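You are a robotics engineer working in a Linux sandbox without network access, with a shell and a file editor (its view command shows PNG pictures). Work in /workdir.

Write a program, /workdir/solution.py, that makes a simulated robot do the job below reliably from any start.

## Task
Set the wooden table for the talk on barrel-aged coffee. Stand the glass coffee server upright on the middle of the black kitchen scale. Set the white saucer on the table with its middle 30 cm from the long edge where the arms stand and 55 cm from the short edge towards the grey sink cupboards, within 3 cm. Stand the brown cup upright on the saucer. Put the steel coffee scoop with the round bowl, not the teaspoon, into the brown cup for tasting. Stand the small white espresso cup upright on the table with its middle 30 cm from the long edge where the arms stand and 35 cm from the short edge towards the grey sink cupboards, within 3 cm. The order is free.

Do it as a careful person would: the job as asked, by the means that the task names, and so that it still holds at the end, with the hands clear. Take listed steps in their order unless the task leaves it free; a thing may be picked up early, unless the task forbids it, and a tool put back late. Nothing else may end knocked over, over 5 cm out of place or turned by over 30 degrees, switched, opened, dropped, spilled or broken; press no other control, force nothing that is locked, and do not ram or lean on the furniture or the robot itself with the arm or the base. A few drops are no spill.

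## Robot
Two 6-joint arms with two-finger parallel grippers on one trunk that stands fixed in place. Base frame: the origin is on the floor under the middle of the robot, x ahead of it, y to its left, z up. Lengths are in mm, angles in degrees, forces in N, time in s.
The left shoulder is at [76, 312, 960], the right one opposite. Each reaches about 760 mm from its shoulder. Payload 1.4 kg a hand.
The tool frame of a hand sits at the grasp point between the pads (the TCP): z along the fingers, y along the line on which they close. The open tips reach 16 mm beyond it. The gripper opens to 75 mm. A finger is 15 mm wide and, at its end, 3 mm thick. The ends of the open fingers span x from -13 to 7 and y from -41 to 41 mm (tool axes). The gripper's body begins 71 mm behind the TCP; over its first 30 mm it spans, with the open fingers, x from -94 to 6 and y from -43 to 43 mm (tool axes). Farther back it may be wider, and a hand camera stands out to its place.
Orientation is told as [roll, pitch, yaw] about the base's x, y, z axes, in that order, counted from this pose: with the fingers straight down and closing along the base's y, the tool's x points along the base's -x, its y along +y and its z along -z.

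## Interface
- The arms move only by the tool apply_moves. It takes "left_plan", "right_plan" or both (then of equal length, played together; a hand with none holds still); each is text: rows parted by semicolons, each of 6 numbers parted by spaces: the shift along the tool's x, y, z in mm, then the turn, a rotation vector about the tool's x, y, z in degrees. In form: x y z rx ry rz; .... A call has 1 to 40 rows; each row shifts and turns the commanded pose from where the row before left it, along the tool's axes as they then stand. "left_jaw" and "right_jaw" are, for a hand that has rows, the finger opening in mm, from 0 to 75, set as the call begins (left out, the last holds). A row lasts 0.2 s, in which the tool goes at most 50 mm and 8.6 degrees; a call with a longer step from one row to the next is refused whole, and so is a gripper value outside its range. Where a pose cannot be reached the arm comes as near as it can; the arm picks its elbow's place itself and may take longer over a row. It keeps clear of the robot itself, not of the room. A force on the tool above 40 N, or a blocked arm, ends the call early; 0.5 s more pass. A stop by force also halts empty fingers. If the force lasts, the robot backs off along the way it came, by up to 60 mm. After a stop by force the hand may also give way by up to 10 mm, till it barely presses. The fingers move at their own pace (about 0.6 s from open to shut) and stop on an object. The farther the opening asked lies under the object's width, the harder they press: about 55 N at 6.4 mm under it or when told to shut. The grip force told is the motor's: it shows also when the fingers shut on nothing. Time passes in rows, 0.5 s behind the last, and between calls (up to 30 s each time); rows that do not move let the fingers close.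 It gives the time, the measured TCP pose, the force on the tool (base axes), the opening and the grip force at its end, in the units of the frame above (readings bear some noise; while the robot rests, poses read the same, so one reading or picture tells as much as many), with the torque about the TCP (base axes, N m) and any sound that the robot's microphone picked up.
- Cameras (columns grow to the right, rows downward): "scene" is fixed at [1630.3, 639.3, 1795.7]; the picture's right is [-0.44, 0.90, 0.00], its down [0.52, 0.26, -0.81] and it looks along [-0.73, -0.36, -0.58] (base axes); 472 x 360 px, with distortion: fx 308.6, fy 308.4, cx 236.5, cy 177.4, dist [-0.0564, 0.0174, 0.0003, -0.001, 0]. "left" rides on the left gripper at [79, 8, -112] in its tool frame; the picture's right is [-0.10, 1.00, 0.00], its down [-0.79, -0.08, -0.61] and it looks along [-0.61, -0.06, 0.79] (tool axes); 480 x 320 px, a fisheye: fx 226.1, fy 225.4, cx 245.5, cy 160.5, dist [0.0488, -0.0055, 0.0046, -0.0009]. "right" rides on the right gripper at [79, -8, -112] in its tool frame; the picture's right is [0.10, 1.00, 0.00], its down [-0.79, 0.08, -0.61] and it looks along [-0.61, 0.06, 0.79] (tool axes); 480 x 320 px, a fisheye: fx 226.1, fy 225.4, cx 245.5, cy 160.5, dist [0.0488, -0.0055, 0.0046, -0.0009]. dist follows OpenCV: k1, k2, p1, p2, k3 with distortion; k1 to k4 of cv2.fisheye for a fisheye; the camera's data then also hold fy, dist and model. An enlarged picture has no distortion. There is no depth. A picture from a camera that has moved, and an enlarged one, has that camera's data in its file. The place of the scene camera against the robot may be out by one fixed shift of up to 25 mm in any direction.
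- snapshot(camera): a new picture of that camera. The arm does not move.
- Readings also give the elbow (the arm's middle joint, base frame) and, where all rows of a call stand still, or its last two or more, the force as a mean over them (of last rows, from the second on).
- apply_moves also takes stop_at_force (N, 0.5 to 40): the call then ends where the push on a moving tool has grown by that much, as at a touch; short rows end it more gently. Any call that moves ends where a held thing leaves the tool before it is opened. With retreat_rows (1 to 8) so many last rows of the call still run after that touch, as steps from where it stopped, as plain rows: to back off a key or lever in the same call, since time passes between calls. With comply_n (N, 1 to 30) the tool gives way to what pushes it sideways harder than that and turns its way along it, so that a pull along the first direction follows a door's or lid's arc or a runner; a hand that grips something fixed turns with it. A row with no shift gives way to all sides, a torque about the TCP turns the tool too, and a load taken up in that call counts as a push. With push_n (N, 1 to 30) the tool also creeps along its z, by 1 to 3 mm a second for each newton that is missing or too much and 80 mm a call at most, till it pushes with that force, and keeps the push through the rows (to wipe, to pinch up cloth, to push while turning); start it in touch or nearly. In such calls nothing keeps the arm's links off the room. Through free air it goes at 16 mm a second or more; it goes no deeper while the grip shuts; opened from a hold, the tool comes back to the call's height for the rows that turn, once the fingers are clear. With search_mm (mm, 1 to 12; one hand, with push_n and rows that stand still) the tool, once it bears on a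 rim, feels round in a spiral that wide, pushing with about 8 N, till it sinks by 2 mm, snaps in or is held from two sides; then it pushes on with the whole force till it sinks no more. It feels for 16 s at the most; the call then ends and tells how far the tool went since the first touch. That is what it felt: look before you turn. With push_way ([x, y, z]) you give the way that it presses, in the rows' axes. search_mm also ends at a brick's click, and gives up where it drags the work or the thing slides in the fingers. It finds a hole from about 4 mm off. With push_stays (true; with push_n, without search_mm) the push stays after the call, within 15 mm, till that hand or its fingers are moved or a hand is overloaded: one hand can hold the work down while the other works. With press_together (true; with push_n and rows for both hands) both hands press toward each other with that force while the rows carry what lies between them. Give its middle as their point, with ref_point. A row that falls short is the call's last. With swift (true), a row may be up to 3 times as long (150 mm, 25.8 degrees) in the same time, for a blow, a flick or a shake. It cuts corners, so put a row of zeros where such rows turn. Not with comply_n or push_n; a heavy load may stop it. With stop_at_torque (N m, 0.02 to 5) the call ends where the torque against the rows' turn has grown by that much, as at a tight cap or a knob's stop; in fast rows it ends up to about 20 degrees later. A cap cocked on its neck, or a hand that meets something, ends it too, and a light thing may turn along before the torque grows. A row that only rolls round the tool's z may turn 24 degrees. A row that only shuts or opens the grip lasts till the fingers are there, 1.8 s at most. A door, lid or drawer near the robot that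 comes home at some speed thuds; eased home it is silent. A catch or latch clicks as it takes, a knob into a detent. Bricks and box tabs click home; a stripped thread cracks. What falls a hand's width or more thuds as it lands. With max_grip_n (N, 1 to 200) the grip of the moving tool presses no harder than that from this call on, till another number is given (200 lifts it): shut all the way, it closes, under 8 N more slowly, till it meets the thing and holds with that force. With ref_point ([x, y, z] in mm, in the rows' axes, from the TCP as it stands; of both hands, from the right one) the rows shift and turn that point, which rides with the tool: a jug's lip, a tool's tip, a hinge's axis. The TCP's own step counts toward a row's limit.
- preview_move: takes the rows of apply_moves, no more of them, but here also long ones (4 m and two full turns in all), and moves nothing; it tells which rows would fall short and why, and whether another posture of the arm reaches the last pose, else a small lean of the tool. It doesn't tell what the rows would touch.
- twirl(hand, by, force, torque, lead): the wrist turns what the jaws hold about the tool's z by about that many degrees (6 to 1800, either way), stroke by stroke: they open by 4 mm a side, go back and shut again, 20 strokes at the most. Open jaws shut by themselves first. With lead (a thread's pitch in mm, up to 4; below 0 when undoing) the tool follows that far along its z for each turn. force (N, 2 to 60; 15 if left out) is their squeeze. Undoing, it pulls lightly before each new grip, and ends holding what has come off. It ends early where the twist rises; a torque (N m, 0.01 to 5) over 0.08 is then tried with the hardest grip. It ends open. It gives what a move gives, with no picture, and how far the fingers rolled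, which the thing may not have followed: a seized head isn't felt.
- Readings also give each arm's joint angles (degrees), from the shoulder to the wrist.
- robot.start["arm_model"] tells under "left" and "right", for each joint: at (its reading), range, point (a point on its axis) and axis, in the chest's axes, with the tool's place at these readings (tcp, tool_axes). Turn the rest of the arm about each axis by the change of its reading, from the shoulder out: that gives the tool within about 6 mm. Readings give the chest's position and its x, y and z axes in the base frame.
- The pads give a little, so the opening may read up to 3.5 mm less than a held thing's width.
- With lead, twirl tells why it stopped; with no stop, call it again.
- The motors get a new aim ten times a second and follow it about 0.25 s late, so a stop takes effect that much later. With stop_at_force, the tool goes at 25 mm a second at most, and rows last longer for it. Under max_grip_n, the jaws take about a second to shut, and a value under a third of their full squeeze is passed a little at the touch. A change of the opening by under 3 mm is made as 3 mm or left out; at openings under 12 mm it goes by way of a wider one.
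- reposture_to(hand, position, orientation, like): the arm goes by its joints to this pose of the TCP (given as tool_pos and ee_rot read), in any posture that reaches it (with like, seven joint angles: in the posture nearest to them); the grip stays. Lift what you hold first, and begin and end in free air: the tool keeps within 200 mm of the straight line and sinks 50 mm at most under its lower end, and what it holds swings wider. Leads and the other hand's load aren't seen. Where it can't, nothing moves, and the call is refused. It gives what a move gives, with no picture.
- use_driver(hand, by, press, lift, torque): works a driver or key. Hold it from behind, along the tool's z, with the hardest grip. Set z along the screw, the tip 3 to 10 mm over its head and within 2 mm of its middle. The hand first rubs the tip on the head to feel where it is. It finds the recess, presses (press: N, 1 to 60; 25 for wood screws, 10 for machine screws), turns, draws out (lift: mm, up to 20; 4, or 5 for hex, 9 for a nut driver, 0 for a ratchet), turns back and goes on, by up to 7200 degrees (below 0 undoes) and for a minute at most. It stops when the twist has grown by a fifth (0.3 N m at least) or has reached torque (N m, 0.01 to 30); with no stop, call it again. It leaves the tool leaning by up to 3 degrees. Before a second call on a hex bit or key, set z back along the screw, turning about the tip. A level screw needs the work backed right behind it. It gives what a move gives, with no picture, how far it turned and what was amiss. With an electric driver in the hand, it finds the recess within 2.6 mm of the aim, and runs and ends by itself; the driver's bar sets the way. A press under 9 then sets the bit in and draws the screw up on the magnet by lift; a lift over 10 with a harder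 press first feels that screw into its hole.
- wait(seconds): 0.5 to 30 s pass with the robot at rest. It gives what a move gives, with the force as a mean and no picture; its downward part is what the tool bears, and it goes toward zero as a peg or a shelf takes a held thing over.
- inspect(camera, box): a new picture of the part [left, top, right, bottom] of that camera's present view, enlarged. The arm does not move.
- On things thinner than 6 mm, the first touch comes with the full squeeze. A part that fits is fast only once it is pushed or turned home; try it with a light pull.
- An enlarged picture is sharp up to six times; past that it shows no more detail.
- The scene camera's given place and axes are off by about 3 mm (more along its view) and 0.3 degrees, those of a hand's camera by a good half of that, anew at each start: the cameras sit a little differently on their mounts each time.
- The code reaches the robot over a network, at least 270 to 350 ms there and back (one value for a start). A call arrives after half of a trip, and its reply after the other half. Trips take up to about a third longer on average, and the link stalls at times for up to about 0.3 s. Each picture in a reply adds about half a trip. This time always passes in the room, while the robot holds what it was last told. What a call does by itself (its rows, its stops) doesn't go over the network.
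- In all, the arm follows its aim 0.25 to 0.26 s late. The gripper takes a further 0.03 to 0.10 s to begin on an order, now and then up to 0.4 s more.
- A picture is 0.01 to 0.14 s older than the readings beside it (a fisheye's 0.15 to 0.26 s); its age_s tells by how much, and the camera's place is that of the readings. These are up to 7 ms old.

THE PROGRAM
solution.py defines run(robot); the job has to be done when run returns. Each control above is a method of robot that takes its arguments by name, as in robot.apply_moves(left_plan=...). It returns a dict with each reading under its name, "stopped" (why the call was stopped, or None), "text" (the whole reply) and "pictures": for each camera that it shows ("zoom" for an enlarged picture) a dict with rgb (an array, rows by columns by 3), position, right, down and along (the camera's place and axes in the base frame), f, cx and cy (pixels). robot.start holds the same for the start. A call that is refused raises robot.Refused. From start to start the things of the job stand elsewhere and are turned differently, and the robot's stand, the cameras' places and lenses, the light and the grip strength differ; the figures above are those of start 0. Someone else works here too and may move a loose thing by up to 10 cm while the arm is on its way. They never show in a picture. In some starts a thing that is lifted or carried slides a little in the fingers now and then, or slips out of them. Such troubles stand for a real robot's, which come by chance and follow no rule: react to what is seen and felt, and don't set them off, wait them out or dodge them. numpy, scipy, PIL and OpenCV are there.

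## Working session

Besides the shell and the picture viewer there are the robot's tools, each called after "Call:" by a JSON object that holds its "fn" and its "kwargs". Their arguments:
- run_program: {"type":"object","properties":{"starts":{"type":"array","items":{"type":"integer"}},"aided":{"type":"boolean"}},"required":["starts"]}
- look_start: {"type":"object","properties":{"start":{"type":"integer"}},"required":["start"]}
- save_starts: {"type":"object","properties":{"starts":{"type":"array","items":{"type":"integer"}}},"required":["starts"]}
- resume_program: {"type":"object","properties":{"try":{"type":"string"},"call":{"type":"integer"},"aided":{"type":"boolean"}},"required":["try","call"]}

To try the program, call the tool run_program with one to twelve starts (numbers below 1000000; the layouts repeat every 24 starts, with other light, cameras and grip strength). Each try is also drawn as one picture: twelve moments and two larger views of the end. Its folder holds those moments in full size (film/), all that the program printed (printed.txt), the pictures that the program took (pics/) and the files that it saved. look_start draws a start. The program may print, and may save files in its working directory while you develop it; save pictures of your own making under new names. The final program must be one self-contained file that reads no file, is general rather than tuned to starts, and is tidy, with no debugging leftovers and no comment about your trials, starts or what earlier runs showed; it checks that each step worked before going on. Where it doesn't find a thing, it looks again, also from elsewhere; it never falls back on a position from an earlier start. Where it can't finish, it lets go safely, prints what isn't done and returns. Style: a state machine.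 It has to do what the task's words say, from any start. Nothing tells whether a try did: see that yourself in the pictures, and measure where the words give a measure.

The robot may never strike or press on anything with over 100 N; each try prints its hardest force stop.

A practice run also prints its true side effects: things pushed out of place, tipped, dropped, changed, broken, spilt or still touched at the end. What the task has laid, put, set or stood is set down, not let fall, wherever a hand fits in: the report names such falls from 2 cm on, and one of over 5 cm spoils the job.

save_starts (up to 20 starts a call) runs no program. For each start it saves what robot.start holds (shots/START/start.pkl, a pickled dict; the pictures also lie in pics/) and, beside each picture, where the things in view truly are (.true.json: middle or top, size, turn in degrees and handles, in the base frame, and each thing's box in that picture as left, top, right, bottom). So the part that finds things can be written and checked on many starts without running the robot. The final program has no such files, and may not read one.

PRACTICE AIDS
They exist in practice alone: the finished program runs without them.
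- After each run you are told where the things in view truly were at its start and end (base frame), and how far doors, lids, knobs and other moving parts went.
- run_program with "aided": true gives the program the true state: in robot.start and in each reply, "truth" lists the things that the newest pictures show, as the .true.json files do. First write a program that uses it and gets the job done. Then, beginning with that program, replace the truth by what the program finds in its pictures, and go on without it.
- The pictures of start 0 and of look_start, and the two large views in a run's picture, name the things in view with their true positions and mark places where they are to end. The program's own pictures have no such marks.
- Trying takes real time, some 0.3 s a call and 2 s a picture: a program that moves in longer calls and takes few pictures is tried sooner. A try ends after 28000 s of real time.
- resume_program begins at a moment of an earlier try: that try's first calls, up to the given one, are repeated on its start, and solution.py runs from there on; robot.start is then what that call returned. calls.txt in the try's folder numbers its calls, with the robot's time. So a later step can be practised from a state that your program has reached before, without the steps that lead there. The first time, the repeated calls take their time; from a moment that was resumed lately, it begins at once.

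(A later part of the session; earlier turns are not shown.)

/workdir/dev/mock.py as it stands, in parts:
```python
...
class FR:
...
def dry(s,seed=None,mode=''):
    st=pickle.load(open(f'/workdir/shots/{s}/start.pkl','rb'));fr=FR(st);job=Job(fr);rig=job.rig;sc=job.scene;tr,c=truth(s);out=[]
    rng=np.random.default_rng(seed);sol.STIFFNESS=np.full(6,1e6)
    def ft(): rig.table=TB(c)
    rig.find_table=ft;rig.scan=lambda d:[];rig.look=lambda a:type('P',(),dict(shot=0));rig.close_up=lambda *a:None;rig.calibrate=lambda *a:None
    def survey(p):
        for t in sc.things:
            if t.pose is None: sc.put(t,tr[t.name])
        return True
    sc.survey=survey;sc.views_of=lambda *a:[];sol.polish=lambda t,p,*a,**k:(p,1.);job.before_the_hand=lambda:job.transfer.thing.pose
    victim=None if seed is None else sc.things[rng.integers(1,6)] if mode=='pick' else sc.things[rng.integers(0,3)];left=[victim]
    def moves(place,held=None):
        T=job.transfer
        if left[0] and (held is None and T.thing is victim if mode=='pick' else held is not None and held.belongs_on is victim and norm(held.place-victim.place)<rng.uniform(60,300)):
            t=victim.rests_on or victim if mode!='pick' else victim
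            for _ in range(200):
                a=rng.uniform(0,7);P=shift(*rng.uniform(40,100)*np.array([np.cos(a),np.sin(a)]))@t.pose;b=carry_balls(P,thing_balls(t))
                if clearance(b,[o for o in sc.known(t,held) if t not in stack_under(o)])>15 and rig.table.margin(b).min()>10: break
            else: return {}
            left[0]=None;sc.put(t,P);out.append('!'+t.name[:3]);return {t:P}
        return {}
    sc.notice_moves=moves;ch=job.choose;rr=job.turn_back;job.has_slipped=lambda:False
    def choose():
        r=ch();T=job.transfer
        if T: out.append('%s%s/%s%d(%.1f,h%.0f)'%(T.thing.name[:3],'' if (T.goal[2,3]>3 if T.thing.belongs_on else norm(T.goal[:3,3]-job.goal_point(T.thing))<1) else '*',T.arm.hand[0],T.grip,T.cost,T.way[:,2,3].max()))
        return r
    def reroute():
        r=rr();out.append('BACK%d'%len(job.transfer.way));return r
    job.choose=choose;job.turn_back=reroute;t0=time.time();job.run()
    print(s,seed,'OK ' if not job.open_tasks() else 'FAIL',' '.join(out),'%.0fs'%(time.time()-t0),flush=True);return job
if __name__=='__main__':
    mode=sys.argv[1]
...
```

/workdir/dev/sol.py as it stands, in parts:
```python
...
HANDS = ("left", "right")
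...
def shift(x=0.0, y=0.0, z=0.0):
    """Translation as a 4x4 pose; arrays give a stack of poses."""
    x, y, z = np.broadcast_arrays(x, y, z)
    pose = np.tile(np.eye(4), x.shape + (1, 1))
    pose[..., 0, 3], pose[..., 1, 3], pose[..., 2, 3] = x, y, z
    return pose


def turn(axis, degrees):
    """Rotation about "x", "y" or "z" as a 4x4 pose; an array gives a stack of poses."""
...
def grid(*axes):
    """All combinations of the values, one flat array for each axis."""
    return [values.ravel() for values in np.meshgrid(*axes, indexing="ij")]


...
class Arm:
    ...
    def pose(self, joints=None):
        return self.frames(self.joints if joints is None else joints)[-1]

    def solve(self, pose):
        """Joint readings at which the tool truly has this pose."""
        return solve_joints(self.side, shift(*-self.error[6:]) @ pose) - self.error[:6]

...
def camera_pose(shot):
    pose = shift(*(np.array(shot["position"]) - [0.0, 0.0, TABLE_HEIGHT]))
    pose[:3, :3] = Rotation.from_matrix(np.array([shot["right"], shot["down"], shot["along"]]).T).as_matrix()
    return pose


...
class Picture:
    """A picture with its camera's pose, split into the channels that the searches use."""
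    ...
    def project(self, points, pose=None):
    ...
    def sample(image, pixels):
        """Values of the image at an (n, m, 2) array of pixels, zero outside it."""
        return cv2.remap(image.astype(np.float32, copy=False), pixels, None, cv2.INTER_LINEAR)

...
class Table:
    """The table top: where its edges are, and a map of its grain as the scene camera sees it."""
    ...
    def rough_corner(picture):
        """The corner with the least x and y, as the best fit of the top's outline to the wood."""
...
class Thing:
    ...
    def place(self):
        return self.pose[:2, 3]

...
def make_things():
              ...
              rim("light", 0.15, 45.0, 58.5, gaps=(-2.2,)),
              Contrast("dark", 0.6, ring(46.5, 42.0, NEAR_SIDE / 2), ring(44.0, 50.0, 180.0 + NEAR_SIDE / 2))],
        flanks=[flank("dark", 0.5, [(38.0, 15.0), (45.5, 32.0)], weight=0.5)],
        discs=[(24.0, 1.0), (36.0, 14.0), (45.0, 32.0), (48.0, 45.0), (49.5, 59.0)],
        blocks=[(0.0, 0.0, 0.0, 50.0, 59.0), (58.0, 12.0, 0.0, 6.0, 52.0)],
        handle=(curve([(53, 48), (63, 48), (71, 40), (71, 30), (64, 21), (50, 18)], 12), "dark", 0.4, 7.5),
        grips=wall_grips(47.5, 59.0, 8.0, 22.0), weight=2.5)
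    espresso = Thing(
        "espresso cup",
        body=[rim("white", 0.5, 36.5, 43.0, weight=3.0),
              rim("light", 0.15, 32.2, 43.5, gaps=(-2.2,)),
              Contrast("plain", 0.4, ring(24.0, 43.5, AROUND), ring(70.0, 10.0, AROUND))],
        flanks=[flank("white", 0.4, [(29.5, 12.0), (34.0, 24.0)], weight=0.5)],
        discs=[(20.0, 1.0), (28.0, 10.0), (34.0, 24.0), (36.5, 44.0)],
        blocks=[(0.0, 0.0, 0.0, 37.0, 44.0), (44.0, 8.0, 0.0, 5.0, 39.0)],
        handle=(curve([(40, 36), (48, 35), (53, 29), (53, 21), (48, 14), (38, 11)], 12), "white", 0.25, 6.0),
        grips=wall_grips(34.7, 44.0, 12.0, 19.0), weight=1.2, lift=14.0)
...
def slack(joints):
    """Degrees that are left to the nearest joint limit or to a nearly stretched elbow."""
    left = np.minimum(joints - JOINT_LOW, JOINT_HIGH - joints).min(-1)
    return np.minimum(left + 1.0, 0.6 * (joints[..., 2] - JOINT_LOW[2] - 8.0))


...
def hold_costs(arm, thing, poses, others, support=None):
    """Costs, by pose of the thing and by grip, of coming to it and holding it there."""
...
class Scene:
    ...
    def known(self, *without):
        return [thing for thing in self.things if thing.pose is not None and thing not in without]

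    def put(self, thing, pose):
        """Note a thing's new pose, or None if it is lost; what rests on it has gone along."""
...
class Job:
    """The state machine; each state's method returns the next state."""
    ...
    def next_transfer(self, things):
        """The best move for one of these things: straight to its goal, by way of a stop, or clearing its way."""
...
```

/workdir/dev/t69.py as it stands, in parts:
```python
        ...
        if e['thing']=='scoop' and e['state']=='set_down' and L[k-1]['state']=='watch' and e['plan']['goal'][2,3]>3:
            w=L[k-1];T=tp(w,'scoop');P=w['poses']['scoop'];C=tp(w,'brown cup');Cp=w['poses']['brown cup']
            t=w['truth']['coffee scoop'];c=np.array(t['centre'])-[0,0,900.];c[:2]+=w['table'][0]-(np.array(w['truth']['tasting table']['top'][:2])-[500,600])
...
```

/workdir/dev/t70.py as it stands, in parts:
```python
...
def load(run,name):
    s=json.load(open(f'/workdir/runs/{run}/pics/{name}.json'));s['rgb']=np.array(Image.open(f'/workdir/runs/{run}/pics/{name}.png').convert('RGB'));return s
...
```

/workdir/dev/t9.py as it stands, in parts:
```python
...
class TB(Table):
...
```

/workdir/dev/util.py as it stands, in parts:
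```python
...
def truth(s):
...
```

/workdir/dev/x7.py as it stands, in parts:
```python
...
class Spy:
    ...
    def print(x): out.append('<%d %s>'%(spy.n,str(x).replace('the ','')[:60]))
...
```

View /workdir/dev/m.png

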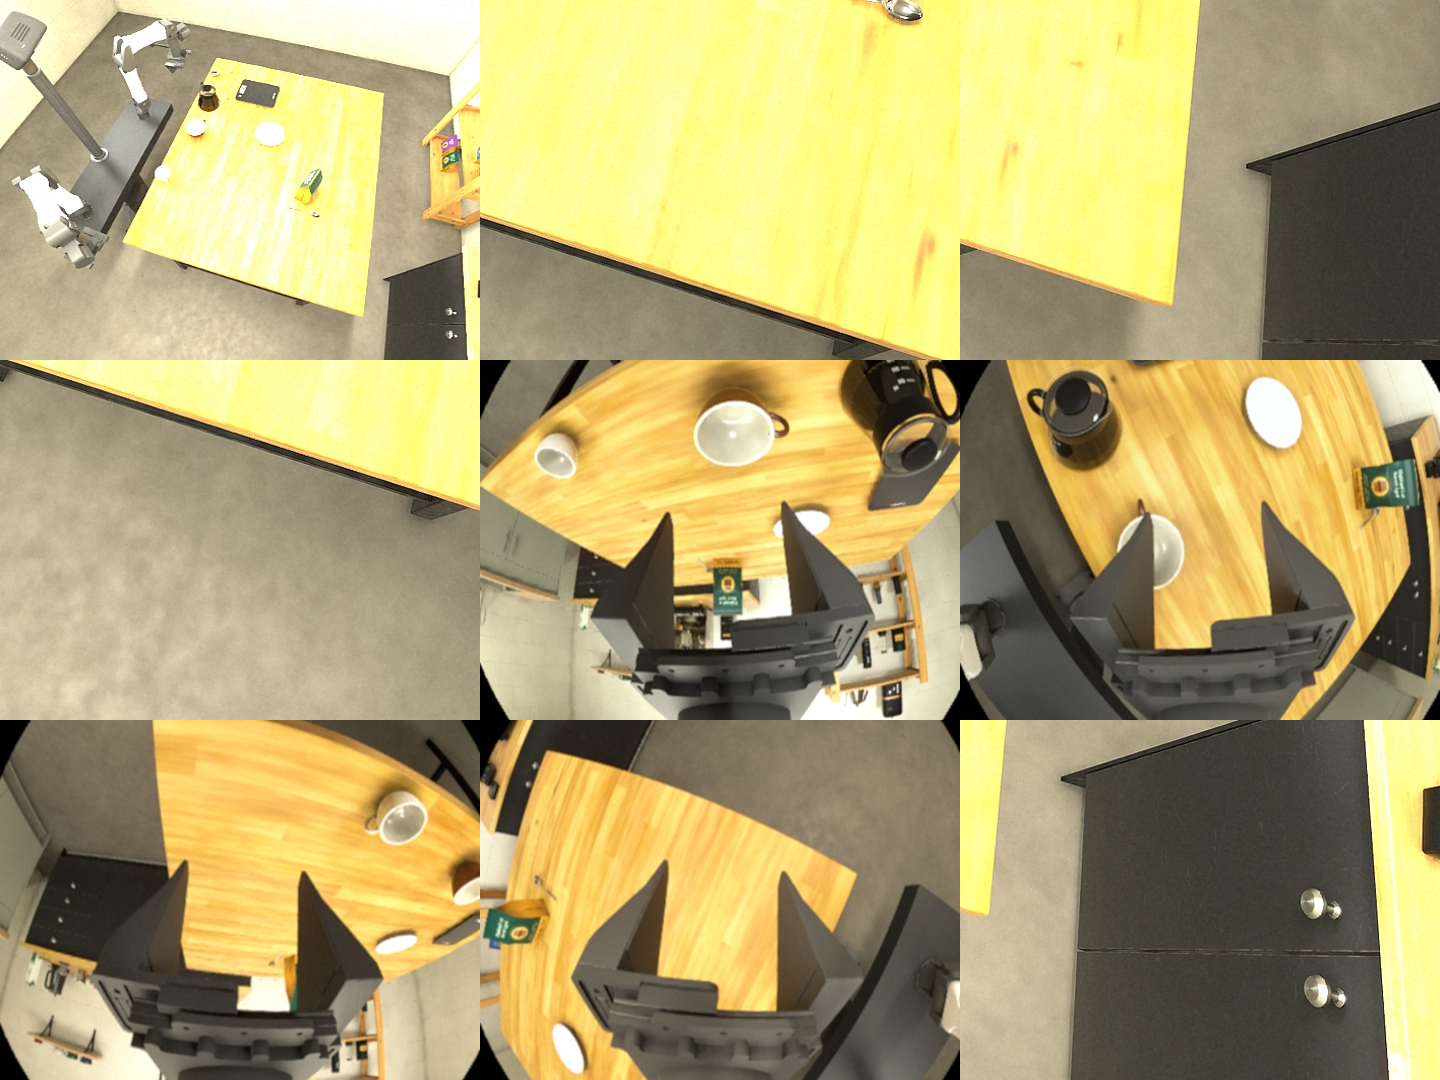

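Call:
{"fn": "save_starts", "kwargs": {"starts": [83,1000,1001,1002,1003,1004,1005,1006,1007,1008,1009,1010,1011,1012,1013,1014,1015,1016,1017,1018]}}

```text
shots/83: start.pkl, pics/000_scene.true.json, pics/000_right.true.json, pics/000_left.true.json
shots/1000: start.pkl, pics/000_scene.true.json, pics/000_right.true.json, pics/000_left.true.json
shots/1001: start.pkl, pics/000_scene.true.json, pics/000_right.true.json, pics/000_left.true.json
shots/1002: start.pkl, pics/000_scene.true.json, pics/000_right.true.json, pics/000_left.true.json
shots/1003: start.pkl, pics/000_scene.true.json, pics/000_right.true.json, pics/000_left.true.json
shots/1004: start.pkl, pics/000_scene.true.json, pics/000_right.true.json, pics/000_left.true.json
shots/1005: start.pkl, pics/000_scene.true.json, pics/000_right.true.json, pics/000_left.true.json
shots/1006: start.pkl, pics/000_scene.true.json, pics/000_right.true.json, pics/000_left.true.json
shots/1007: start.pkl, pics/000_scene.true.json, pics/000_right.true.json, pics/000_left.true.json
shots/1008: start.pkl, pics/000_scene.true.json, pics/000_right.true.json, pics/000_left.true.json
shots/1009: start.pkl, pics/000_scene.true.json, pics/000_right.true.json, pics/000_left.true.json
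shots/1010: start.pkl, pics/000_scene.true.json, pics/000_right.true.json, pics/000_left.true.json
shots/1011: start.pkl, pics/000_scene.true.json, pics/000_right.true.json, pics/000_left.true.json
shots/1012: start.pkl, pics/000_scene.true.json, pics/000_right.true.json, pics/000_left.true.json
shots/1013: start.pkl, pics/000_scene.true.json, pics/000_right.true.json, pics/000_left.true.json
shots/1014: start.pkl, pics/000_scene.true.json, pics/000_right.true.json, pics/000_left.true.json
shots/1015: start.pkl, pics/000_scene.true.json, pics/000_right.true.json, pics/000_left.true.json
shots/1016: start.pkl, pics/000_scene.true.json, pics/000_right.true.json, pics/000_left.true.json
shots/1017: start.pkl, pics/000_scene.true.json, pics/000_right.true.json, pics/000_left.true.json
shots/1018: start.pkl, pics/000_scene.true.json, pics/000_right.true.json, pics/000_left.true.json
```

View /workdir/runs/028_start86/film.png

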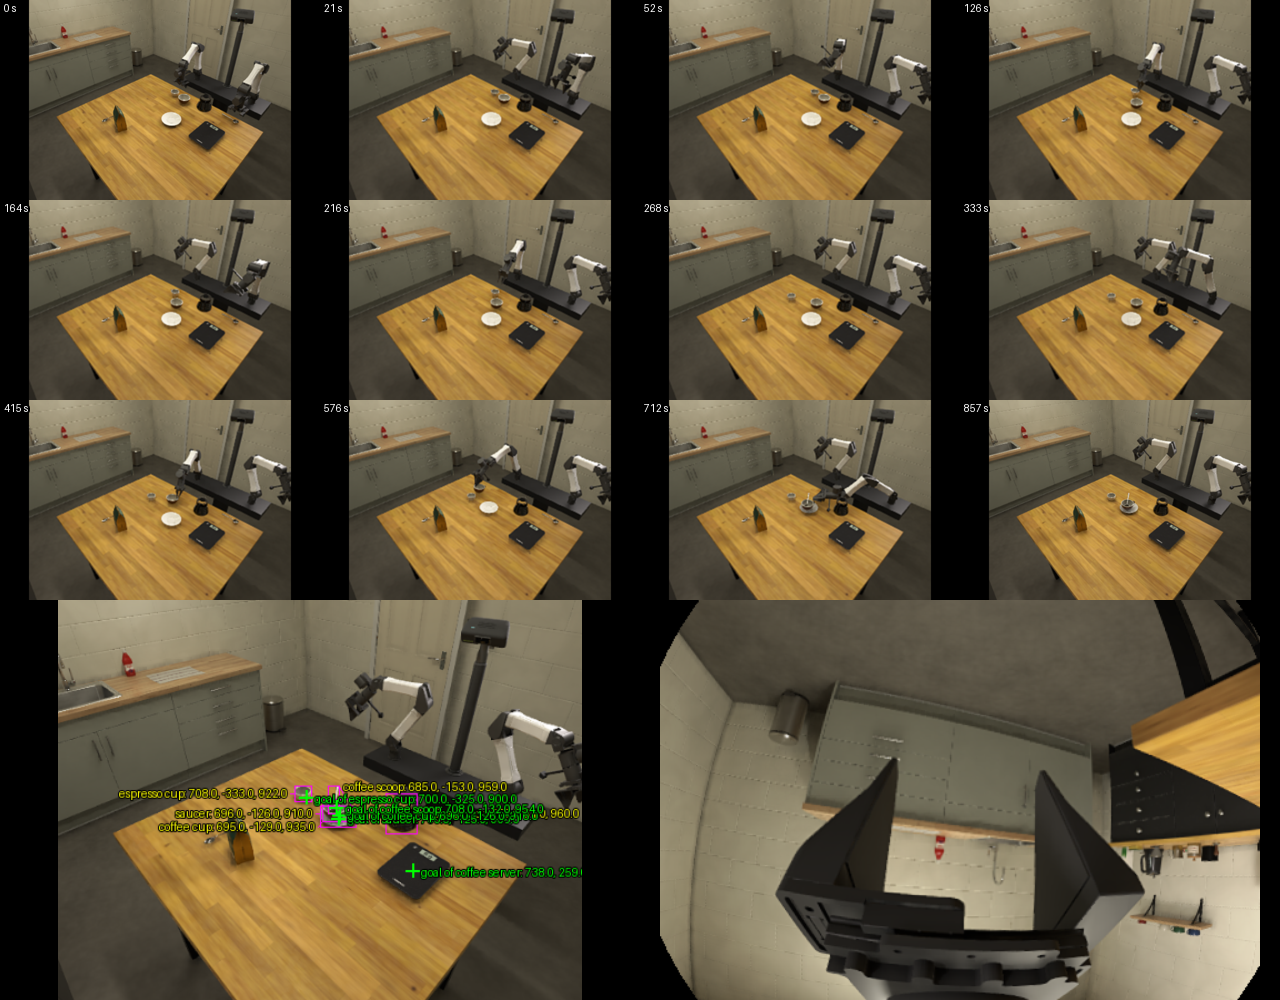

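```bash
cd /workdir/dev && cat t9.py | head -30; cat > t71.py <<'E'
from mock import *
def setup(s,place):
    st=pickle.load(open(f'/workdir/shots/{s}/start.pkl','rb'));job=Job(FR(st));tr,c=truth(s);job.rig.table=TB(c)
    for t in job.scene.things: job.scene.put(t,place.get(t.name,tr[t.name]))
    return job
def at(x,y,turned,off,z=0.): return shift(x,y,z)@turn('z',turned+180)@shift(-off)
if __name__=='__main__':
    job=setup(14,{'server':at(552,81,-168,11.2),'espresso cup':at(708,-333,84,10)})
    for k in range(2):
        t0=time.time();T=job.next_transfer([job.server]);print(T and (T.thing.name,T.arm.hand,T.grip,T.cost,T.goal[:3,3]),time.time()-t0)
        for arm in job.rig.arms:
            print(arm.hand,hold_costs(arm,job.server,job.server.pose[None],job.scene.known(job.server))[0].round(1))
            print(slack(arm.solve(job.server.pose@job.server.grips.holds)).round())
        job=setup(14,{'server':at(552,81,-168,11.2),'espresso cup':at(708,-333,84,10),'saucer':shift(696,-126),'brown cup':at(695,-129,-9,13,6.)})
E
python3 t71.py; grep -n "" ../runs/028_start86/calls.txt | sed -n '165,215p' | awk '{printf "%s ", $0}'
```

```text
from util import *
class TB(Table):
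    def __init__(s,c): s.corner=c
class R:pass
def setup(s):
    r=R();r.start=pickle.load(open(f'/workdir/shots/{s}/start.pkl','rb'));arms=[Arm(r,h) for h in HANDS]
    tr,c=truth(s);things=make_things()
    for t in things:t.pose=tr[t.name]
    return arms,TB(c),things
def upright(p,z,step=15.):
    g=shift(p[0],p[1],z)@turn('z',np.arange(0,360,step));return g,np.zeros(len(g))
def in_cup(cup):
    az,roll=grid(np.arange(0,360,15.),[-75.,-50.,-25.,0.,25.,50.,75.])
    pitch=26.-14.*np.cos(np.radians(roll))+6
    g=shift(*cup.pose[:3,3])@turn('z',az)@shift(-10,0,33)@turn('y',-pitch)@turn('x',roll)@turn('y',-9.4)@shift(z=-12)
    return g,(roll/75)**2
if __name__=='__main__':
  for s in map(int,sys.argv[1:]) if len(sys.argv)>1 else range(24):
    arms,tb,things=setup(s);scale,saucer,cup,server,esp,scoop=things;done=set();out=[];t0=time.time()
    for it in range(11):
        jobs=[]
        if server not in done: jobs.append((server,*upright(apply(scale.pose,np.array([[18.,0,0]]))[0],18.,10.),scale))
        if saucer not in done: jobs.append((saucer,*upright(tb.point(300,550),0.,7.5),None))
        elif cup not in done: jobs.append((cup,*upright(saucer.place,9.),saucer))
        elif scoop not in done: jobs.append((scoop,*in_cup(cup),cup))
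        if esp not in done: jobs.append((esp,*upright(tb.point(300,350),0.),None))
        if not jobs:break
        best=None
        for fn in(best_transfer,best_relay):
            ps=[]
None 0.7206971645355225
left [inf inf inf inf inf inf inf inf inf inf inf inf inf inf inf inf inf inf inf inf inf inf inf]
[-55. -43. -12.  -9.  -9.  -9.  -9. -23. -20.  -9.  -9.  -9.  -9.  11.   8. -63. -61. -63. -60. -62. -60. -61. -58.]
right [inf inf inf inf inf inf inf inf inf inf inf inf inf inf inf inf inf inf inf inf inf inf inf]
[-54. -46.  -9.  -9.  -9.  -9.  -9. -61. -58. -60. -57. -58. -55. -56. -52. -32. -29. -20. -17.  -9.  -9.  -9.  -9.]
None 0.804750919342041
left [inf inf inf inf inf inf inf inf inf inf inf inf inf inf inf inf inf inf inf inf inf inf inf]
[-55. -43. -12.  -9.  -9.  -9.  -9. -23. -20.  -9.  -9.  -9.  -9.  11.   8. -63. -61. -63. -60. -62. -60. -61. -58.]
right [inf inf inf inf inf inf inf inf inf inf inf inf inf inf inf inf inf inf inf inf inf inf inf]
[-54. -46.  -9.  -9.  -9.  -9.  -9. -61. -58. -60. -57. -58. -55. -56. -52. -32. -29. -20. -17.  -9.  -9.  -9.  -9.]
165:165 310.7 s apply_moves 166:166 313.1 s apply_moves 167:167 315.0 s apply_moves 168:168 320.6 s apply_moves 169:169 324.3 s apply_moves 170:170 324.7 s snapshot 171:171 329.4 s apply_moves 172:172 329.8 s snapshot 173:173 333.2 s apply_moves 174:174 333.5 s snapshot 175:175 340.3 s apply_moves 176:176 340.8 s snapshot 177:177 346.6 s apply_moves 178:178 350.4 s apply_moves 179:179 350.8 s snapshot 180:180 355.6 s apply_moves 181:181 356.1 s snapshot 182:182 359.6 s apply_moves 183:183 359.9 s snapshot 184:184 366.7 s apply_moves 185:185 367.1 s snapshot 186:186 372.9 s apply_moves 187:187 373.3 s inspect 188:188 373.8 s inspect 189:189 374.4 s inspect 190:190 375.0 s inspect 191:191 375.5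 s inspect 192:192 376.1 s inspect 193:193 376.7 s inspect 194:194 377.2 s inspect 195:195 377.8 s inspect 196:196 392.3 s apply_moves 197:197 392.8 s inspect 198:198 395.4 s apply_moves 199:199 396.5 s apply_moves 200:200 396.8 s inspect 201:201 397.6 s snapshot 202:202 399.9 s apply_moves 203:203 401.0 s apply_moves 204:204 402.1 s apply_moves 205:205 402.5 s inspect 206:206 403.2 s snapshot 207:207 404.9 s apply_moves 208:208 406.0 s apply_moves 209:209 407.3 s apply_moves 210:210 409.2 s apply_moves 211:211 410.4 s apply_moves 212:212 410.8 s inspect 213:213 412.4 s apply_moves 214:214 415.0 s apply_moves 215:215 415.4 s inspect 
```

```bash
cd /workdir/dev && cat util.py | head -40; cat > t72.py <<'E'
from util import *
def stats(shot,c):
    p=Picture(shot,camera_pose(shot));x,y=grid(np.arange(40.,700.,15.),np.arange(40.,1160.,15.))
    px=p.project(np.stack([x+c[0],y+c[1],0*x],-1)[None]);ok=p.sample(p.visible,px)[0]>.99
    v=np.stack([p.sample(shot['rgb'][...,k],px)[0][ok] for k in range(3)],-1)
    return p,np.median(v,0),(v>=252).mean(0),p.sample(p.wood,px)[0][ok].mean()
if __name__=='__main__':
    out=[]
    for d in sorted(glob.glob('/workdir/shots/*/start.pkl'),key=lambda d:int(d.split('/')[-2])):
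        s=int(d.split('/')[-2]);st=pickle.load(open(d,'rb'));tr,c=truth(s%24);shot=st['pictures']['scene']
        p,med,clip,wood=stats(shot,c);out.append((s,s%24,med,clip.round(2),round(wood,2),(Table.rough_corner(p)-c).round()))
    for d in sorted(glob.glob('/workdir/runs/02[4-9]_*/pics/000_scene.png')):
        from t70 import load
        run=d.split('/')[3];s=int(run.split('start')[1])
        if s<50: continue
        shot=load(run,'000_scene');tr,c=truth(s%24);p,med,clip,wood=stats(shot,c);out.append((s,s%24,med,clip.round(2),round(wood,2),(Table.rough_corner(p)-c).round()))
    out.sort(key=lambda o:-o[2][1]);print(len(out))
    for o in out[:22]+out[-6:]: print(*o)
E
python3 t72.py
```

```text
import sys;sys.path.insert(0,'/workdir/dev')
from sol import *
import pickle,json,glob,time
np.set_printoptions(precision=1,suppress=True,linewidth=170)
def truth(s):
    th={}
    for c in ['scene','left','right']:
        for t in json.load(open(f'/workdir/shots/{s%24}/pics/000_{c}.true.json'))['things']: th.setdefault(t['name'],t)
    o={}
    def P(n,off,dy):
        t=th[n];c=t.get('centre',t.get('top'));return shift(c[0],c[1])@turn('z',t['yaw']+dy)@shift(off)
    o['saucer']=P('saucer',0,0);o['brown cup']=P('coffee cup',-13,180);o['espresso cup']=P('espresso cup',-10,180)
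    o['server']=P('coffee server',-11.2,180);o['scoop']=P('coffee scoop',-53.5,0);o['scale']=P('kitchen scale pan',-18,90)
    return o,np.array(th['tasting table']['top'][:2])-[500,600]
class Fake:
    def __init__(s,d): s.d=d;s.start=d['start'];s.tiles=list(d['tiles']);s.hands=list(d['hands'])
    def snapshot(s,camera): return {'pictures':{camera:s.d['over'] if camera=='scene' else s.hands.pop(0)[1]}}
def replay(f):
    d=pickle.load(open(f,'rb'));rig=Rig(Fake(d))
    def scan(): return [Picture(t,rig.table.camera) for t in d['tiles']]
    rig.scan=scan;tiles=rig.find_table();hands=[rig.look(rig.arms[k%2]) for k in range(4)]
    return rig,tiles,hands
def draw(p,things,gamma=.8):
    im=(255*(p.shot['rgb']/255.)**gamma).astype(np.uint8).copy()
    for t,T in things:
        pts=[ring(r,z,AROUND) for r,z in t.discs[-1:]]+([t.handle[0]] if t.handle else [])+([oblong(110,85,18,0)] if t.faces else [])
        for u,v in p.project(apply(T,np.vstack(pts))):
            if abs(u)<2000 and abs(v)<2000: cv2.circle(im,(int(round(u)),int(round(v))),1,(0,255,0),-1)
    c,_=cv2.findContours((p.visible<.5).astype(np.uint8),cv2.RETR_LIST,cv2.CHAIN_APPROX_NONE);cv2.drawContours(im,c,-1,(255,0,255),1)
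    return im
def sheet(ims,n,f='/workdir/dev/m.png',k=1.):
    h=max(i.shape[0] for i in ims);w=max(i.shape[1] for i in ims);M=np.zeros(((len(ims)+n-1)//n*h,n*w,3),np.uint8)
    for j,i in enumerate(ims): M[j//n*h:j//n*h+i.shape[0],j%n*w:j%n*w+i.shape[1]]=i
    cv2.imwrite(f,cv2.resize(M,None,fx=k,fy=k,interpolation=cv2.INTER_AREA)[:,:,::-1])
80
83 11 [254.2 254.2 171.4] [0.8 0.8 0. ] 0.01 [ 450. -975.]
83 11 [254.2 254.2 171.4] [0.8 0.8 0. ] 0.01 [ 450. -975.]
78 6 [248.5 194.2  99.5] [0.4 0.  0. ] 0.83 [ 10. -15.]
51 3 [241.3 190.2  91. ] [0.2 0.  0. ] 0.83 [ 0. 15.]
1018 10 [239.9 189.3  98.3] [0.1 0.  0. ] 0.85 [20. -5.]
20 20 [238.8 188.   88.5] [0.1 0.  0. ] 0.85 [  0. -15.]
1005 21 [237.4 183.8  85.8] [0.1 0.  0. ] 0.86 [-10.  15.]
3 3 [242.  182.6  80.7] [0.2 0.  0. ] 0.83 [10. 15.]
2 2 [243.6 181.8  81. ] [0.3 0.  0. ] 0.85 [10.  5.]
1 1 [237.6 181.8  82.8] [0.1 0.  0. ] 0.85 [ 0. 15.]
1015 7 [219.6 180.8  93.6] [0. 0. 0.] 0.81 [ 20. -25.]
72 0 [233.7 180.5  81.6] [0.1 0.  0. ] 0.85 [ 0. -5.]
7 7 [223.1 180.2  86.9] [0. 0. 0.] 0.81 [ 0. -5.]
1014 6 [242.9 179.2  86.1] [0.3 0.  0. ] 0.84 [ 10. -15.]
1016 8 [236.6 177.9  85. ] [0.1 0.  0. ] 0.84 [0. 5.]
65 17 [231.3 176.8  86.3] [0.1 0.  0. ] 0.84 [20. -5.]
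10 10 [224.2 176.5  83.6] [0. 0. 0.] 0.78 [30.  5.]
63 15 [222.  172.7  88.2] [0. 0. 0.] 0.84 [20. -5.]
1017 9 [236.5 171.5  76.3] [0.1 0.  0. ] 0.87 [10. -5.]
84 12 [213.1 170.8  84.4] [0. 0. 0.] 0.84 [20. 15.]
6 6 [231.  169.8  80.4] [0. 0. 0.] 0.85 [10. 15.]
19 19 [223.6 167.2  71. ] [0.1 0.  0. ] 0.83 [10. -5.]
1001 17 [181.  136.9  61.1] [0. 0. 0.] 0.83 [10.  5.]
0 0 [182.2 136.   62.6] [0. 0. 0.] 0.78 [0. 5.]
9 9 [168.4 124.8  50.9] [0. 0. 0.] 0.84 [-10.  15.]
86 14 [164.2 123.9  57.2] [0. 0. 0.] 0.83 [  0. -15.]
76 4 [170.2 122.7  49.8] [0. 0. 0.] 0.85 [20. 15.]
12 12 [162.5 120.7  51. ] [0. 0. 0.] 0.83 [0. 5.]
```

```bash
cd /workdir/runs/028_start91; cat printed.txt; grep -n "" calls.txt | sed -n '1,400p' | grep -v "apply_moves$\|inspect$\|snapshot$" | head; ls film
```

```text
approach: stopped in row 5 (left hand): the arm was blocked (hand on something outside); the commanded pose is now the measured one
the brown cup is not before the hand
41:41 105.2 s reposture_to
00_0s.png
01_23s.png
02_50s.png
03_105s.png
04_139s.png
05_194s.png
06_228s.png
07_286s.png
08_357s.png
09_442s.png
10_528s.png
11_629s.png
```

Call:
{"fn": "save_starts", "kwargs": {"starts": [1019,1020,1021,1022,1023,1024,1025,1026,1027,1028,1029,1030,1031,1032,1033,1034,1035,1036,1037,1038]}}

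```text
shots/1019: start.pkl, pics/000_scene.true.json, pics/000_right.true.json, pics/000_left.true.json
shots/1020: start.pkl, pics/000_scene.true.json, pics/000_right.true.json, pics/000_left.true.json
shots/1021: start.pkl, pics/000_scene.true.json, pics/000_right.true.json, pics/000_left.true.json
shots/1022: start.pkl, pics/000_scene.true.json, pics/000_right.true.json, pics/000_left.true.json
shots/1023: start.pkl, pics/000_scene.true.json, pics/000_right.true.json, pics/000_left.true.json
shots/1024: start.pkl, pics/000_scene.true.json, pics/000_right.true.json, pics/000_left.true.json
shots/1025: start.pkl, pics/000_scene.true.json, pics/000_right.true.json, pics/000_left.true.json
shots/1026: start.pkl, pics/000_scene.true.json, pics/000_right.true.json, pics/000_left.true.json
shots/1027: start.pkl, pics/000_scene.true.json, pics/000_right.true.json, pics/000_left.true.json
shots/1028: start.pkl, pics/000_scene.true.json, pics/000_right.true.json, pics/000_left.true.json
shots/1029: start.pkl, pics/000_scene.true.json, pics/000_right.true.json, pics/000_left.true.json
shots/1030: start.pkl, pics/000_scene.true.json, pics/000_right.true.json, pics/000_left.true.json
shots/1031: start.pkl, pics/000_scene.true.json, pics/000_right.true.json, pics/000_left.true.json
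shots/1032: start.pkl, pics/000_scene.true.json, pics/000_right.true.json, pics/000_left.true.json
shots/1033: start.pkl, pics/000_scene.true.json, pics/000_right.true.json, pics/000_left.true.json
shots/1034: start.pkl, pics/000_scene.true.json, pics/000_right.true.json, pics/000_left.true.json
shots/1035: start.pkl, pics/000_scene.true.json, pics/000_right.true.json, pics/000_left.true.json
shots/1036: start.pkl, pics/000_scene.true.json, pics/000_right.true.json, pics/000_left.true.json
shots/1037: start.pkl, pics/000_scene.true.json, pics/000_right.true.json, pics/000_left.true.json
shots/1038: start.pkl, pics/000_scene.true.json, pics/000_right.true.json, pics/000_left.true.json
```

Call:
{"fn": "save_starts", "kwargs": {"starts": [1039,1040,1041,1042,1043,1044,1045,1046,1047,1048,1049,1050,1051,1052,1053,1054,1055,1056,1057,1058]}}

```text
shots/1039: start.pkl, pics/000_scene.true.json, pics/000_right.true.json, pics/000_left.true.json
shots/1040: start.pkl, pics/000_scene.true.json, pics/000_right.true.json, pics/000_left.true.json
shots/1041: start.pkl, pics/000_scene.true.json, pics/000_right.true.json, pics/000_left.true.json
shots/1042: start.pkl, pics/000_scene.true.json, pics/000_right.true.json, pics/000_left.true.json
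shots/1043: start.pkl, pics/000_scene.true.json, pics/000_right.true.json, pics/000_left.true.json
shots/1044: start.pkl, pics/000_scene.true.json, pics/000_right.true.json, pics/000_left.true.json
shots/1045: start.pkl, pics/000_scene.true.json, pics/000_right.true.json, pics/000_left.true.json
shots/1046: start.pkl, pics/000_scene.true.json, pics/000_right.true.json, pics/000_left.true.json
shots/1047: start.pkl, pics/000_scene.true.json, pics/000_right.true.json, pics/000_left.true.json
shots/1048: start.pkl, pics/000_scene.true.json, pics/000_right.true.json, pics/000_left.true.json
shots/1049: start.pkl, pics/000_scene.true.json, pics/000_right.true.json, pics/000_left.true.json
shots/1050: start.pkl, pics/000_scene.true.json, pics/000_right.true.json, pics/000_left.true.json
shots/1051: start.pkl, pics/000_scene.true.json, pics/000_right.true.json, pics/000_left.true.json
shots/1052: start.pkl, pics/000_scene.true.json, pics/000_right.true.json, pics/000_left.true.json
shots/1053: start.pkl, pics/000_scene.true.json, pics/000_right.true.json, pics/000_left.true.json
shots/1054: start.pkl, pics/000_scene.true.json, pics/000_right.true.json, pics/000_left.true.json
shots/1055: start.pkl, pics/000_scene.true.json, pics/000_right.true.json, pics/000_left.true.json
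shots/1056: start.pkl, pics/000_scene.true.json, pics/000_right.true.json, pics/000_left.true.json
shots/1057: start.pkl, pics/000_scene.true.json, pics/000_right.true.json, pics/000_left.true.json
shots/1058: start.pkl, pics/000_scene.true.json, pics/000_right.true.json, pics/000_left.true.json
```

Call:
{"fn": "save_starts", "kwargs": {"starts": [1059,1060,1061,1062,1063,1064,1065,1066,1067,1068,1069,1070,1071,1072,1073,1074,1075,1076,1077,1078]}}

```text
shots/1059: start.pkl, pics/000_scene.true.json, pics/000_right.true.json, pics/000_left.true.json
shots/1060: start.pkl, pics/000_scene.true.json, pics/000_right.true.json, pics/000_left.true.json
shots/1061: start.pkl, pics/000_scene.true.json, pics/000_right.true.json, pics/000_left.true.json
shots/1062: start.pkl, pics/000_scene.true.json, pics/000_right.true.json, pics/000_left.true.json
shots/1063: start.pkl, pics/000_scene.true.json, pics/000_right.true.json, pics/000_left.true.json
shots/1064: start.pkl, pics/000_scene.true.json, pics/000_right.true.json, pics/000_left.true.json
shots/1065: start.pkl, pics/000_scene.true.json, pics/000_right.true.json, pics/000_left.true.json
shots/1066: start.pkl, pics/000_scene.true.json, pics/000_right.true.json, pics/000_left.true.json
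shots/1067: start.pkl, pics/000_scene.true.json, pics/000_right.true.json, pics/000_left.true.json
shots/1068: start.pkl, pics/000_scene.true.json, pics/000_right.true.json, pics/000_left.true.json
shots/1069: start.pkl, pics/000_scene.true.json, pics/000_right.true.json, pics/000_left.true.json
shots/1070: start.pkl, pics/000_scene.true.json, pics/000_right.true.json, pics/000_left.true.json
shots/1071: start.pkl, pics/000_scene.true.json, pics/000_right.true.json, pics/000_left.true.json
shots/1072: start.pkl, pics/000_scene.true.json, pics/000_right.true.json, pics/000_left.true.json
shots/1073: start.pkl, pics/000_scene.true.json, pics/000_right.true.json, pics/000_left.true.json
shots/1074: start.pkl, pics/000_scene.true.json, pics/000_right.true.json, pics/000_left.true.json
shots/1075: start.pkl, pics/000_scene.true.json, pics/000_right.true.json, pics/000_left.true.json
shots/1076: start.pkl, pics/000_scene.true.json, pics/000_right.true.json, pics/000_left.true.json
shots/1077: start.pkl, pics/000_scene.true.json, pics/000_right.true.json, pics/000_left.true.json
shots/1078: start.pkl, pics/000_scene.true.json, pics/000_right.true.json, pics/000_left.true.json
```

Call:
{"fn": "save_starts", "kwargs": {"starts": [1079,1080,1081,1082,1083,1084,1085,1086,1087,1088,1089,1090,1091,1092,1093,1094,1095,1096,1097,1098]}}

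```text
shots/1079: start.pkl, pics/000_scene.true.json, pics/000_right.true.json, pics/000_left.true.json
shots/1080: start.pkl, pics/000_scene.true.json, pics/000_right.true.json, pics/000_left.true.json
shots/1081: start.pkl, pics/000_scene.true.json, pics/000_right.true.json, pics/000_left.true.json
shots/1082: start.pkl, pics/000_scene.true.json, pics/000_right.true.json, pics/000_left.true.json
shots/1083: start.pkl, pics/000_scene.true.json, pics/000_right.true.json, pics/000_left.true.json
shots/1084: start.pkl, pics/000_scene.true.json, pics/000_right.true.json, pics/000_left.true.json
shots/1085: start.pkl, pics/000_scene.true.json, pics/000_right.true.json, pics/000_left.true.json
shots/1086: start.pkl, pics/000_scene.true.json, pics/000_right.true.json, pics/000_left.true.json
shots/1087: start.pkl, pics/000_scene.true.json, pics/000_right.true.json, pics/000_left.true.json
shots/1088: start.pkl, pics/000_scene.true.json, pics/000_right.true.json, pics/000_left.true.json
shots/1089: start.pkl, pics/000_scene.true.json, pics/000_right.true.json, pics/000_left.true.json
shots/1090: start.pkl, pics/000_scene.true.json, pics/000_right.true.json, pics/000_left.true.json
shots/1091: start.pkl, pics/000_scene.true.json, pics/000_right.true.json, pics/000_left.true.json
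shots/1092: start.pkl, pics/000_scene.true.json, pics/000_right.true.json, pics/000_left.true.json
shots/1093: start.pkl, pics/000_scene.true.json, pics/000_right.true.json, pics/000_left.true.json
shots/1094: start.pkl, pics/000_scene.true.json, pics/000_right.true.json, pics/000_left.true.json
shots/1095: start.pkl, pics/000_scene.true.json, pics/000_right.true.json, pics/000_left.true.json
shots/1096: start.pkl, pics/000_scene.true.json, pics/000_right.true.json, pics/000_left.true.json
shots/1097: start.pkl, pics/000_scene.true.json, pics/000_right.true.json, pics/000_left.true.json
shots/1098: start.pkl, pics/000_scene.true.json, pics/000_right.true.json, pics/000_left.true.json
```

Call:
{"fn": "save_starts", "kwargs": {"starts": [1099,1100,1101,1102,1103,1104,1105,1106,1107,1108,1109,1110,1111,1112,1113,1114,1115,1116,1117,1118]}}

```text
shots/1099: start.pkl, pics/000_scene.true.json, pics/000_right.true.json, pics/000_left.true.json
shots/1100: start.pkl, pics/000_scene.true.json, pics/000_right.true.json, pics/000_left.true.json
shots/1101: start.pkl, pics/000_scene.true.json, pics/000_right.true.json, pics/000_left.true.json
shots/1102: start.pkl, pics/000_scene.true.json, pics/000_right.true.json, pics/000_left.true.json
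shots/1103: start.pkl, pics/000_scene.true.json, pics/000_right.true.json, pics/000_left.true.json
shots/1104: start.pkl, pics/000_scene.true.json, pics/000_right.true.json, pics/000_left.true.json
shots/1105: start.pkl, pics/000_scene.true.json, pics/000_right.true.json, pics/000_left.true.json
shots/1106: start.pkl, pics/000_scene.true.json, pics/000_right.true.json, pics/000_left.true.json
shots/1107: start.pkl, pics/000_scene.true.json, pics/000_right.true.json, pics/000_left.true.json
shots/1108: start.pkl, pics/000_scene.true.json, pics/000_right.true.json, pics/000_left.true.json
shots/1109: start.pkl, pics/000_scene.true.json, pics/000_right.true.json, pics/000_left.true.json
shots/1110: start.pkl, pics/000_scene.true.json, pics/000_right.true.json, pics/000_left.true.json
shots/1111: start.pkl, pics/000_scene.true.json, pics/000_right.true.json, pics/000_left.true.json
shots/1112: start.pkl, pics/000_scene.true.json, pics/000_right.true.json, pics/000_left.true.json
shots/1113: start.pkl, pics/000_scene.true.json, pics/000_right.true.json, pics/000_left.true.json
shots/1114: start.pkl, pics/000_scene.true.json, pics/000_right.true.json, pics/000_left.true.json
shots/1115: start.pkl, pics/000_scene.true.json, pics/000_right.true.json, pics/000_left.true.json
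shots/1116: start.pkl, pics/000_scene.true.json, pics/000_right.true.json, pics/000_left.true.json
shots/1117: start.pkl, pics/000_scene.true.json, pics/000_right.true.json, pics/000_left.true.json
shots/1118: start.pkl, pics/000_scene.true.json, pics/000_right.true.json, pics/000_left.true.json
```

Call:
{"fn": "save_starts", "kwargs": {"starts": [1119,1120,1121,1122,1123,1124,1125,1126,1127,1128,1129,1130,1131,1132,1133,1134,1135,1136,1137,1138]}}

```text
shots/1119: start.pkl, pics/000_scene.true.json, pics/000_right.true.json, pics/000_left.true.json
shots/1120: start.pkl, pics/000_scene.true.json, pics/000_right.true.json, pics/000_left.true.json
shots/1121: start.pkl, pics/000_scene.true.json, pics/000_right.true.json, pics/000_left.true.json
shots/1122: start.pkl, pics/000_scene.true.json, pics/000_right.true.json, pics/000_left.true.json
shots/1123: start.pkl, pics/000_scene.true.json, pics/000_right.true.json, pics/000_left.true.json
shots/1124: start.pkl, pics/000_scene.true.json, pics/000_right.true.json, pics/000_left.true.json
shots/1125: start.pkl, pics/000_scene.true.json, pics/000_right.true.json, pics/000_left.true.json
shots/1126: start.pkl, pics/000_scene.true.json, pics/000_right.true.json, pics/000_left.true.json
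shots/1127: start.pkl, pics/000_scene.true.json, pics/000_right.true.json, pics/000_left.true.json
shots/1128: start.pkl, pics/000_scene.true.json, pics/000_right.true.json, pics/000_left.true.json
shots/1129: start.pkl, pics/000_scene.true.json, pics/000_right.true.json, pics/000_left.true.json
shots/1130: start.pkl, pics/000_scene.true.json, pics/000_right.true.json, pics/000_left.true.json
shots/1131: start.pkl, pics/000_scene.true.json, pics/000_right.true.json, pics/000_left.true.json
shots/1132: start.pkl, pics/000_scene.true.json, pics/000_right.true.json, pics/000_left.true.json
shots/1133: start.pkl, pics/000_scene.true.json, pics/000_right.true.json, pics/000_left.true.json
shots/1134: start.pkl, pics/000_scene.true.json, pics/000_right.true.json, pics/000_left.true.json
shots/1135: start.pkl, pics/000_scene.true.json, pics/000_right.true.json, pics/000_left.true.json
shots/1136: start.pkl, pics/000_scene.true.json, pics/000_right.true.json, pics/000_left.true.json
shots/1137: start.pkl, pics/000_scene.true.json, pics/000_right.true.json, pics/000_left.true.json
shots/1138: start.pkl, pics/000_scene.true.json, pics/000_right.true.json, pics/000_left.true.json
```

```bash
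cd /workdir/dev && python3 t72.py; python3 - <<'E'
from util import *
out=[]
for d in sorted(glob.glob('/workdir/shots/*/start.pkl')):
    s=int(d.split('/')[-2]);st=pickle.load(open(d,'rb'))
    for h in HANDS:
        a=st['pictures'][h]['rgb'];out.append((a[60:260,100:380].mean(),s,h,(a[...,1]>=252).mean().round(2)))
out.sort();print(out[:5]);print(out[-8:]);print(np.quantile([o[0] for o in out],[.05,.25,.5,.75,.95]))
E
```

```text
200
83 11 [254.2 254.2 171.4] [0.8 0.8 0. ] 0.01 [ 450. -975.]
83 11 [254.2 254.2 171.4] [0.8 0.8 0. ] 0.01 [ 450. -975.]
1095 15 [253.4 209.5 115. ] [0.6 0.  0. ] 0.83 [10. -5.]
1136 8 [253.3 196.3  90.7] [0.6 0.  0. ] 0.83 [10.  5.]
1134 6 [249.7 195.   94.1] [0.4 0.  0. ] 0.81 [10.  5.]
78 6 [248.5 194.2  99.5] [0.4 0.  0. ] 0.83 [ 10. -15.]
1110 6 [249.9 191.5  93.6] [0.4 0.  0. ] 0.84 [30. -5.]
1102 22 [243.  191.2  99.9] [0.1 0.  0. ] 0.84 [  0. -15.]
1028 20 [242.9 191.2  97.1] [0.3 0.  0. ] 0.83 [10. -5.]
1071 15 [250.6 190.7  88.2] [0.5 0.  0. ] 0.86 [0. 5.]
51 3 [241.3 190.2  91. ] [0.2 0.  0. ] 0.83 [ 0. 15.]
1117 13 [242.4 189.7  93.7] [0.2 0.  0. ] 0.82 [20. -5.]
1018 10 [239.9 189.3  98.3] [0.1 0.  0. ] 0.85 [20. -5.]
1097 17 [239.3 189.1  93.9] [0.1 0.  0. ] 0.84 [ 10. -15.]
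1116 12 [247.2 188.9  89.3] [0.3 0.  0. ] 0.84 [10.  5.]
20 20 [238.8 188.   88.5] [0.1 0.  0. ] 0.85 [  0. -15.]
1077 21 [248.  186.5  87.8] [0.4 0.  0. ] 0.86 [  0. -15.]
1108 4 [241.7 186.4  86. ] [0.2 0.  0. ] 0.85 [10.  5.]
1088 8 [239.9 185.8  84.4] [0.2 0.  0. ] 0.82 [-10.   5.]
1074 18 [231.5 185.7  88.3] [0.1 0.  0. ] 0.85 [0. 5.]
1026 18 [244.4 185.7  83.5] [0.3 0.  0. ] 0.84 [10. -5.]
1053 21 [234.2 184.2  83.8] [0.1 0.  0. ] 0.86 [ 0. 15.]
1065 9 [171.  126.5  57. ] [0. 0. 0.] 0.83 [ 0. -5.]
9 9 [168.4 124.8  50.9] [0. 0. 0.] 0.84 [-10.  15.]
86 14 [164.2 123.9  57.2] [0. 0. 0.] 0.83 [  0. -15.]
76 4 [170.2 122.7  49.8] [0. 0. 0.] 0.85 [20. 15.]
12 12 [162.5 120.7  51. ] [0. 0. 0.] 0.83 [0. 5.]
1105 1 [154.8 109.6  47. ] [0. 0. 0.] 0.84 [0. 5.]
[(np.float64(43.27602380952381), 1137, 'right', np.float64(0.0)), (np.float64(46.09563095238095), 22, 'right', np.float64(0.0)), (np.float64(46.28289880952381), 1048, 'left', np.float64(0.0)), (np.float64(46.97472619047619), 1113, 'left', np.float64(0.0)), (np.float64(47.81510119047619), 1000, 'right', np.float64(0.0))]
[(np.float64(112.01538095238095), 1071, 'right', np.float64(0.01)), (np.float64(114.09775), 1027, 'right', np.float64(0.0)), (np.float64(114.22929166666667), 1095, 'left', np.float64(0.0)), (np.float64(117.26959523809523), 1055, 'left', np.float64(0.01)), (np.float64(121.380625), 1051, 'left', np.float64(0.01)), (np.float64(124.3320119047619), 19, 'left', np.float64(0.01)), (np.float64(129.69160714285715), 1003, 'left', np.float64(0.01)), (np.float64(140.87341666666666), 23, 'left', np.float64(0.04))]
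[ 50.9  57.9  66.3  81.8 104.1]
```

```bash
cd /workdir/runs/028_start91; sed -n '30,50p' calls.txt | tr '\n' ';'; ls pics | sed -n '40,75p' | grep png | tr '\n' ' '; cd /workdir/dev; python3 mock.py none 19; python3 - <<'E'
from PIL import Image
r='/workdir/runs/028_start91/film/'
W=Image.new('RGB',(1416,720))
for k,f in enumerate(['02_50s','03_105s','04_139s','05_194s','06_228s','07_286s']):
    W.paste(Image.open(r+f+'.png').convert('RGB').resize((472,360)),(k%3*472,k//3*360))
W.save('m.png')
E
```

```text
30 68.1 s apply_moves;31 68.5 s inspect;32 69.0 s inspect;33 69.6 s inspect;34 70.1 s inspect;35 70.7 s inspect;36 71.2 s inspect;37 99.1 s apply_moves;38 99.5 s inspect;39 101.8 s apply_moves;40 104.1 s apply_moves;41 105.2 s reposture_to;42 106.3 s apply_moves;43 107.4 s apply_moves;44 108.5 s apply_moves;45 110.6 s apply_moves;46 112.4 s apply_moves;47 119.5 s apply_moves;48 122.8 s apply_moves;49 123.1 s snapshot;50 127.9 s apply_moves;039_zoom.png 040_zoom.png 041_zoom.png 042_zoom.png 043_zoom.png 044_zoom.png 047_zoom.png 061_left.png 064_left.png 066_left.png 069_left.png 073_right.png 075_right.png 078_right.png 080_right.png 083_zoom.png 084_zoom.png 085_zoom.png 19 None OK  esp/r2(0.0,h13) ser/l19(1.1,h42) sau/l91(0.0,h17) bro/r3(0.2,h39) sco/l1(1.4,h101) 7s
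```

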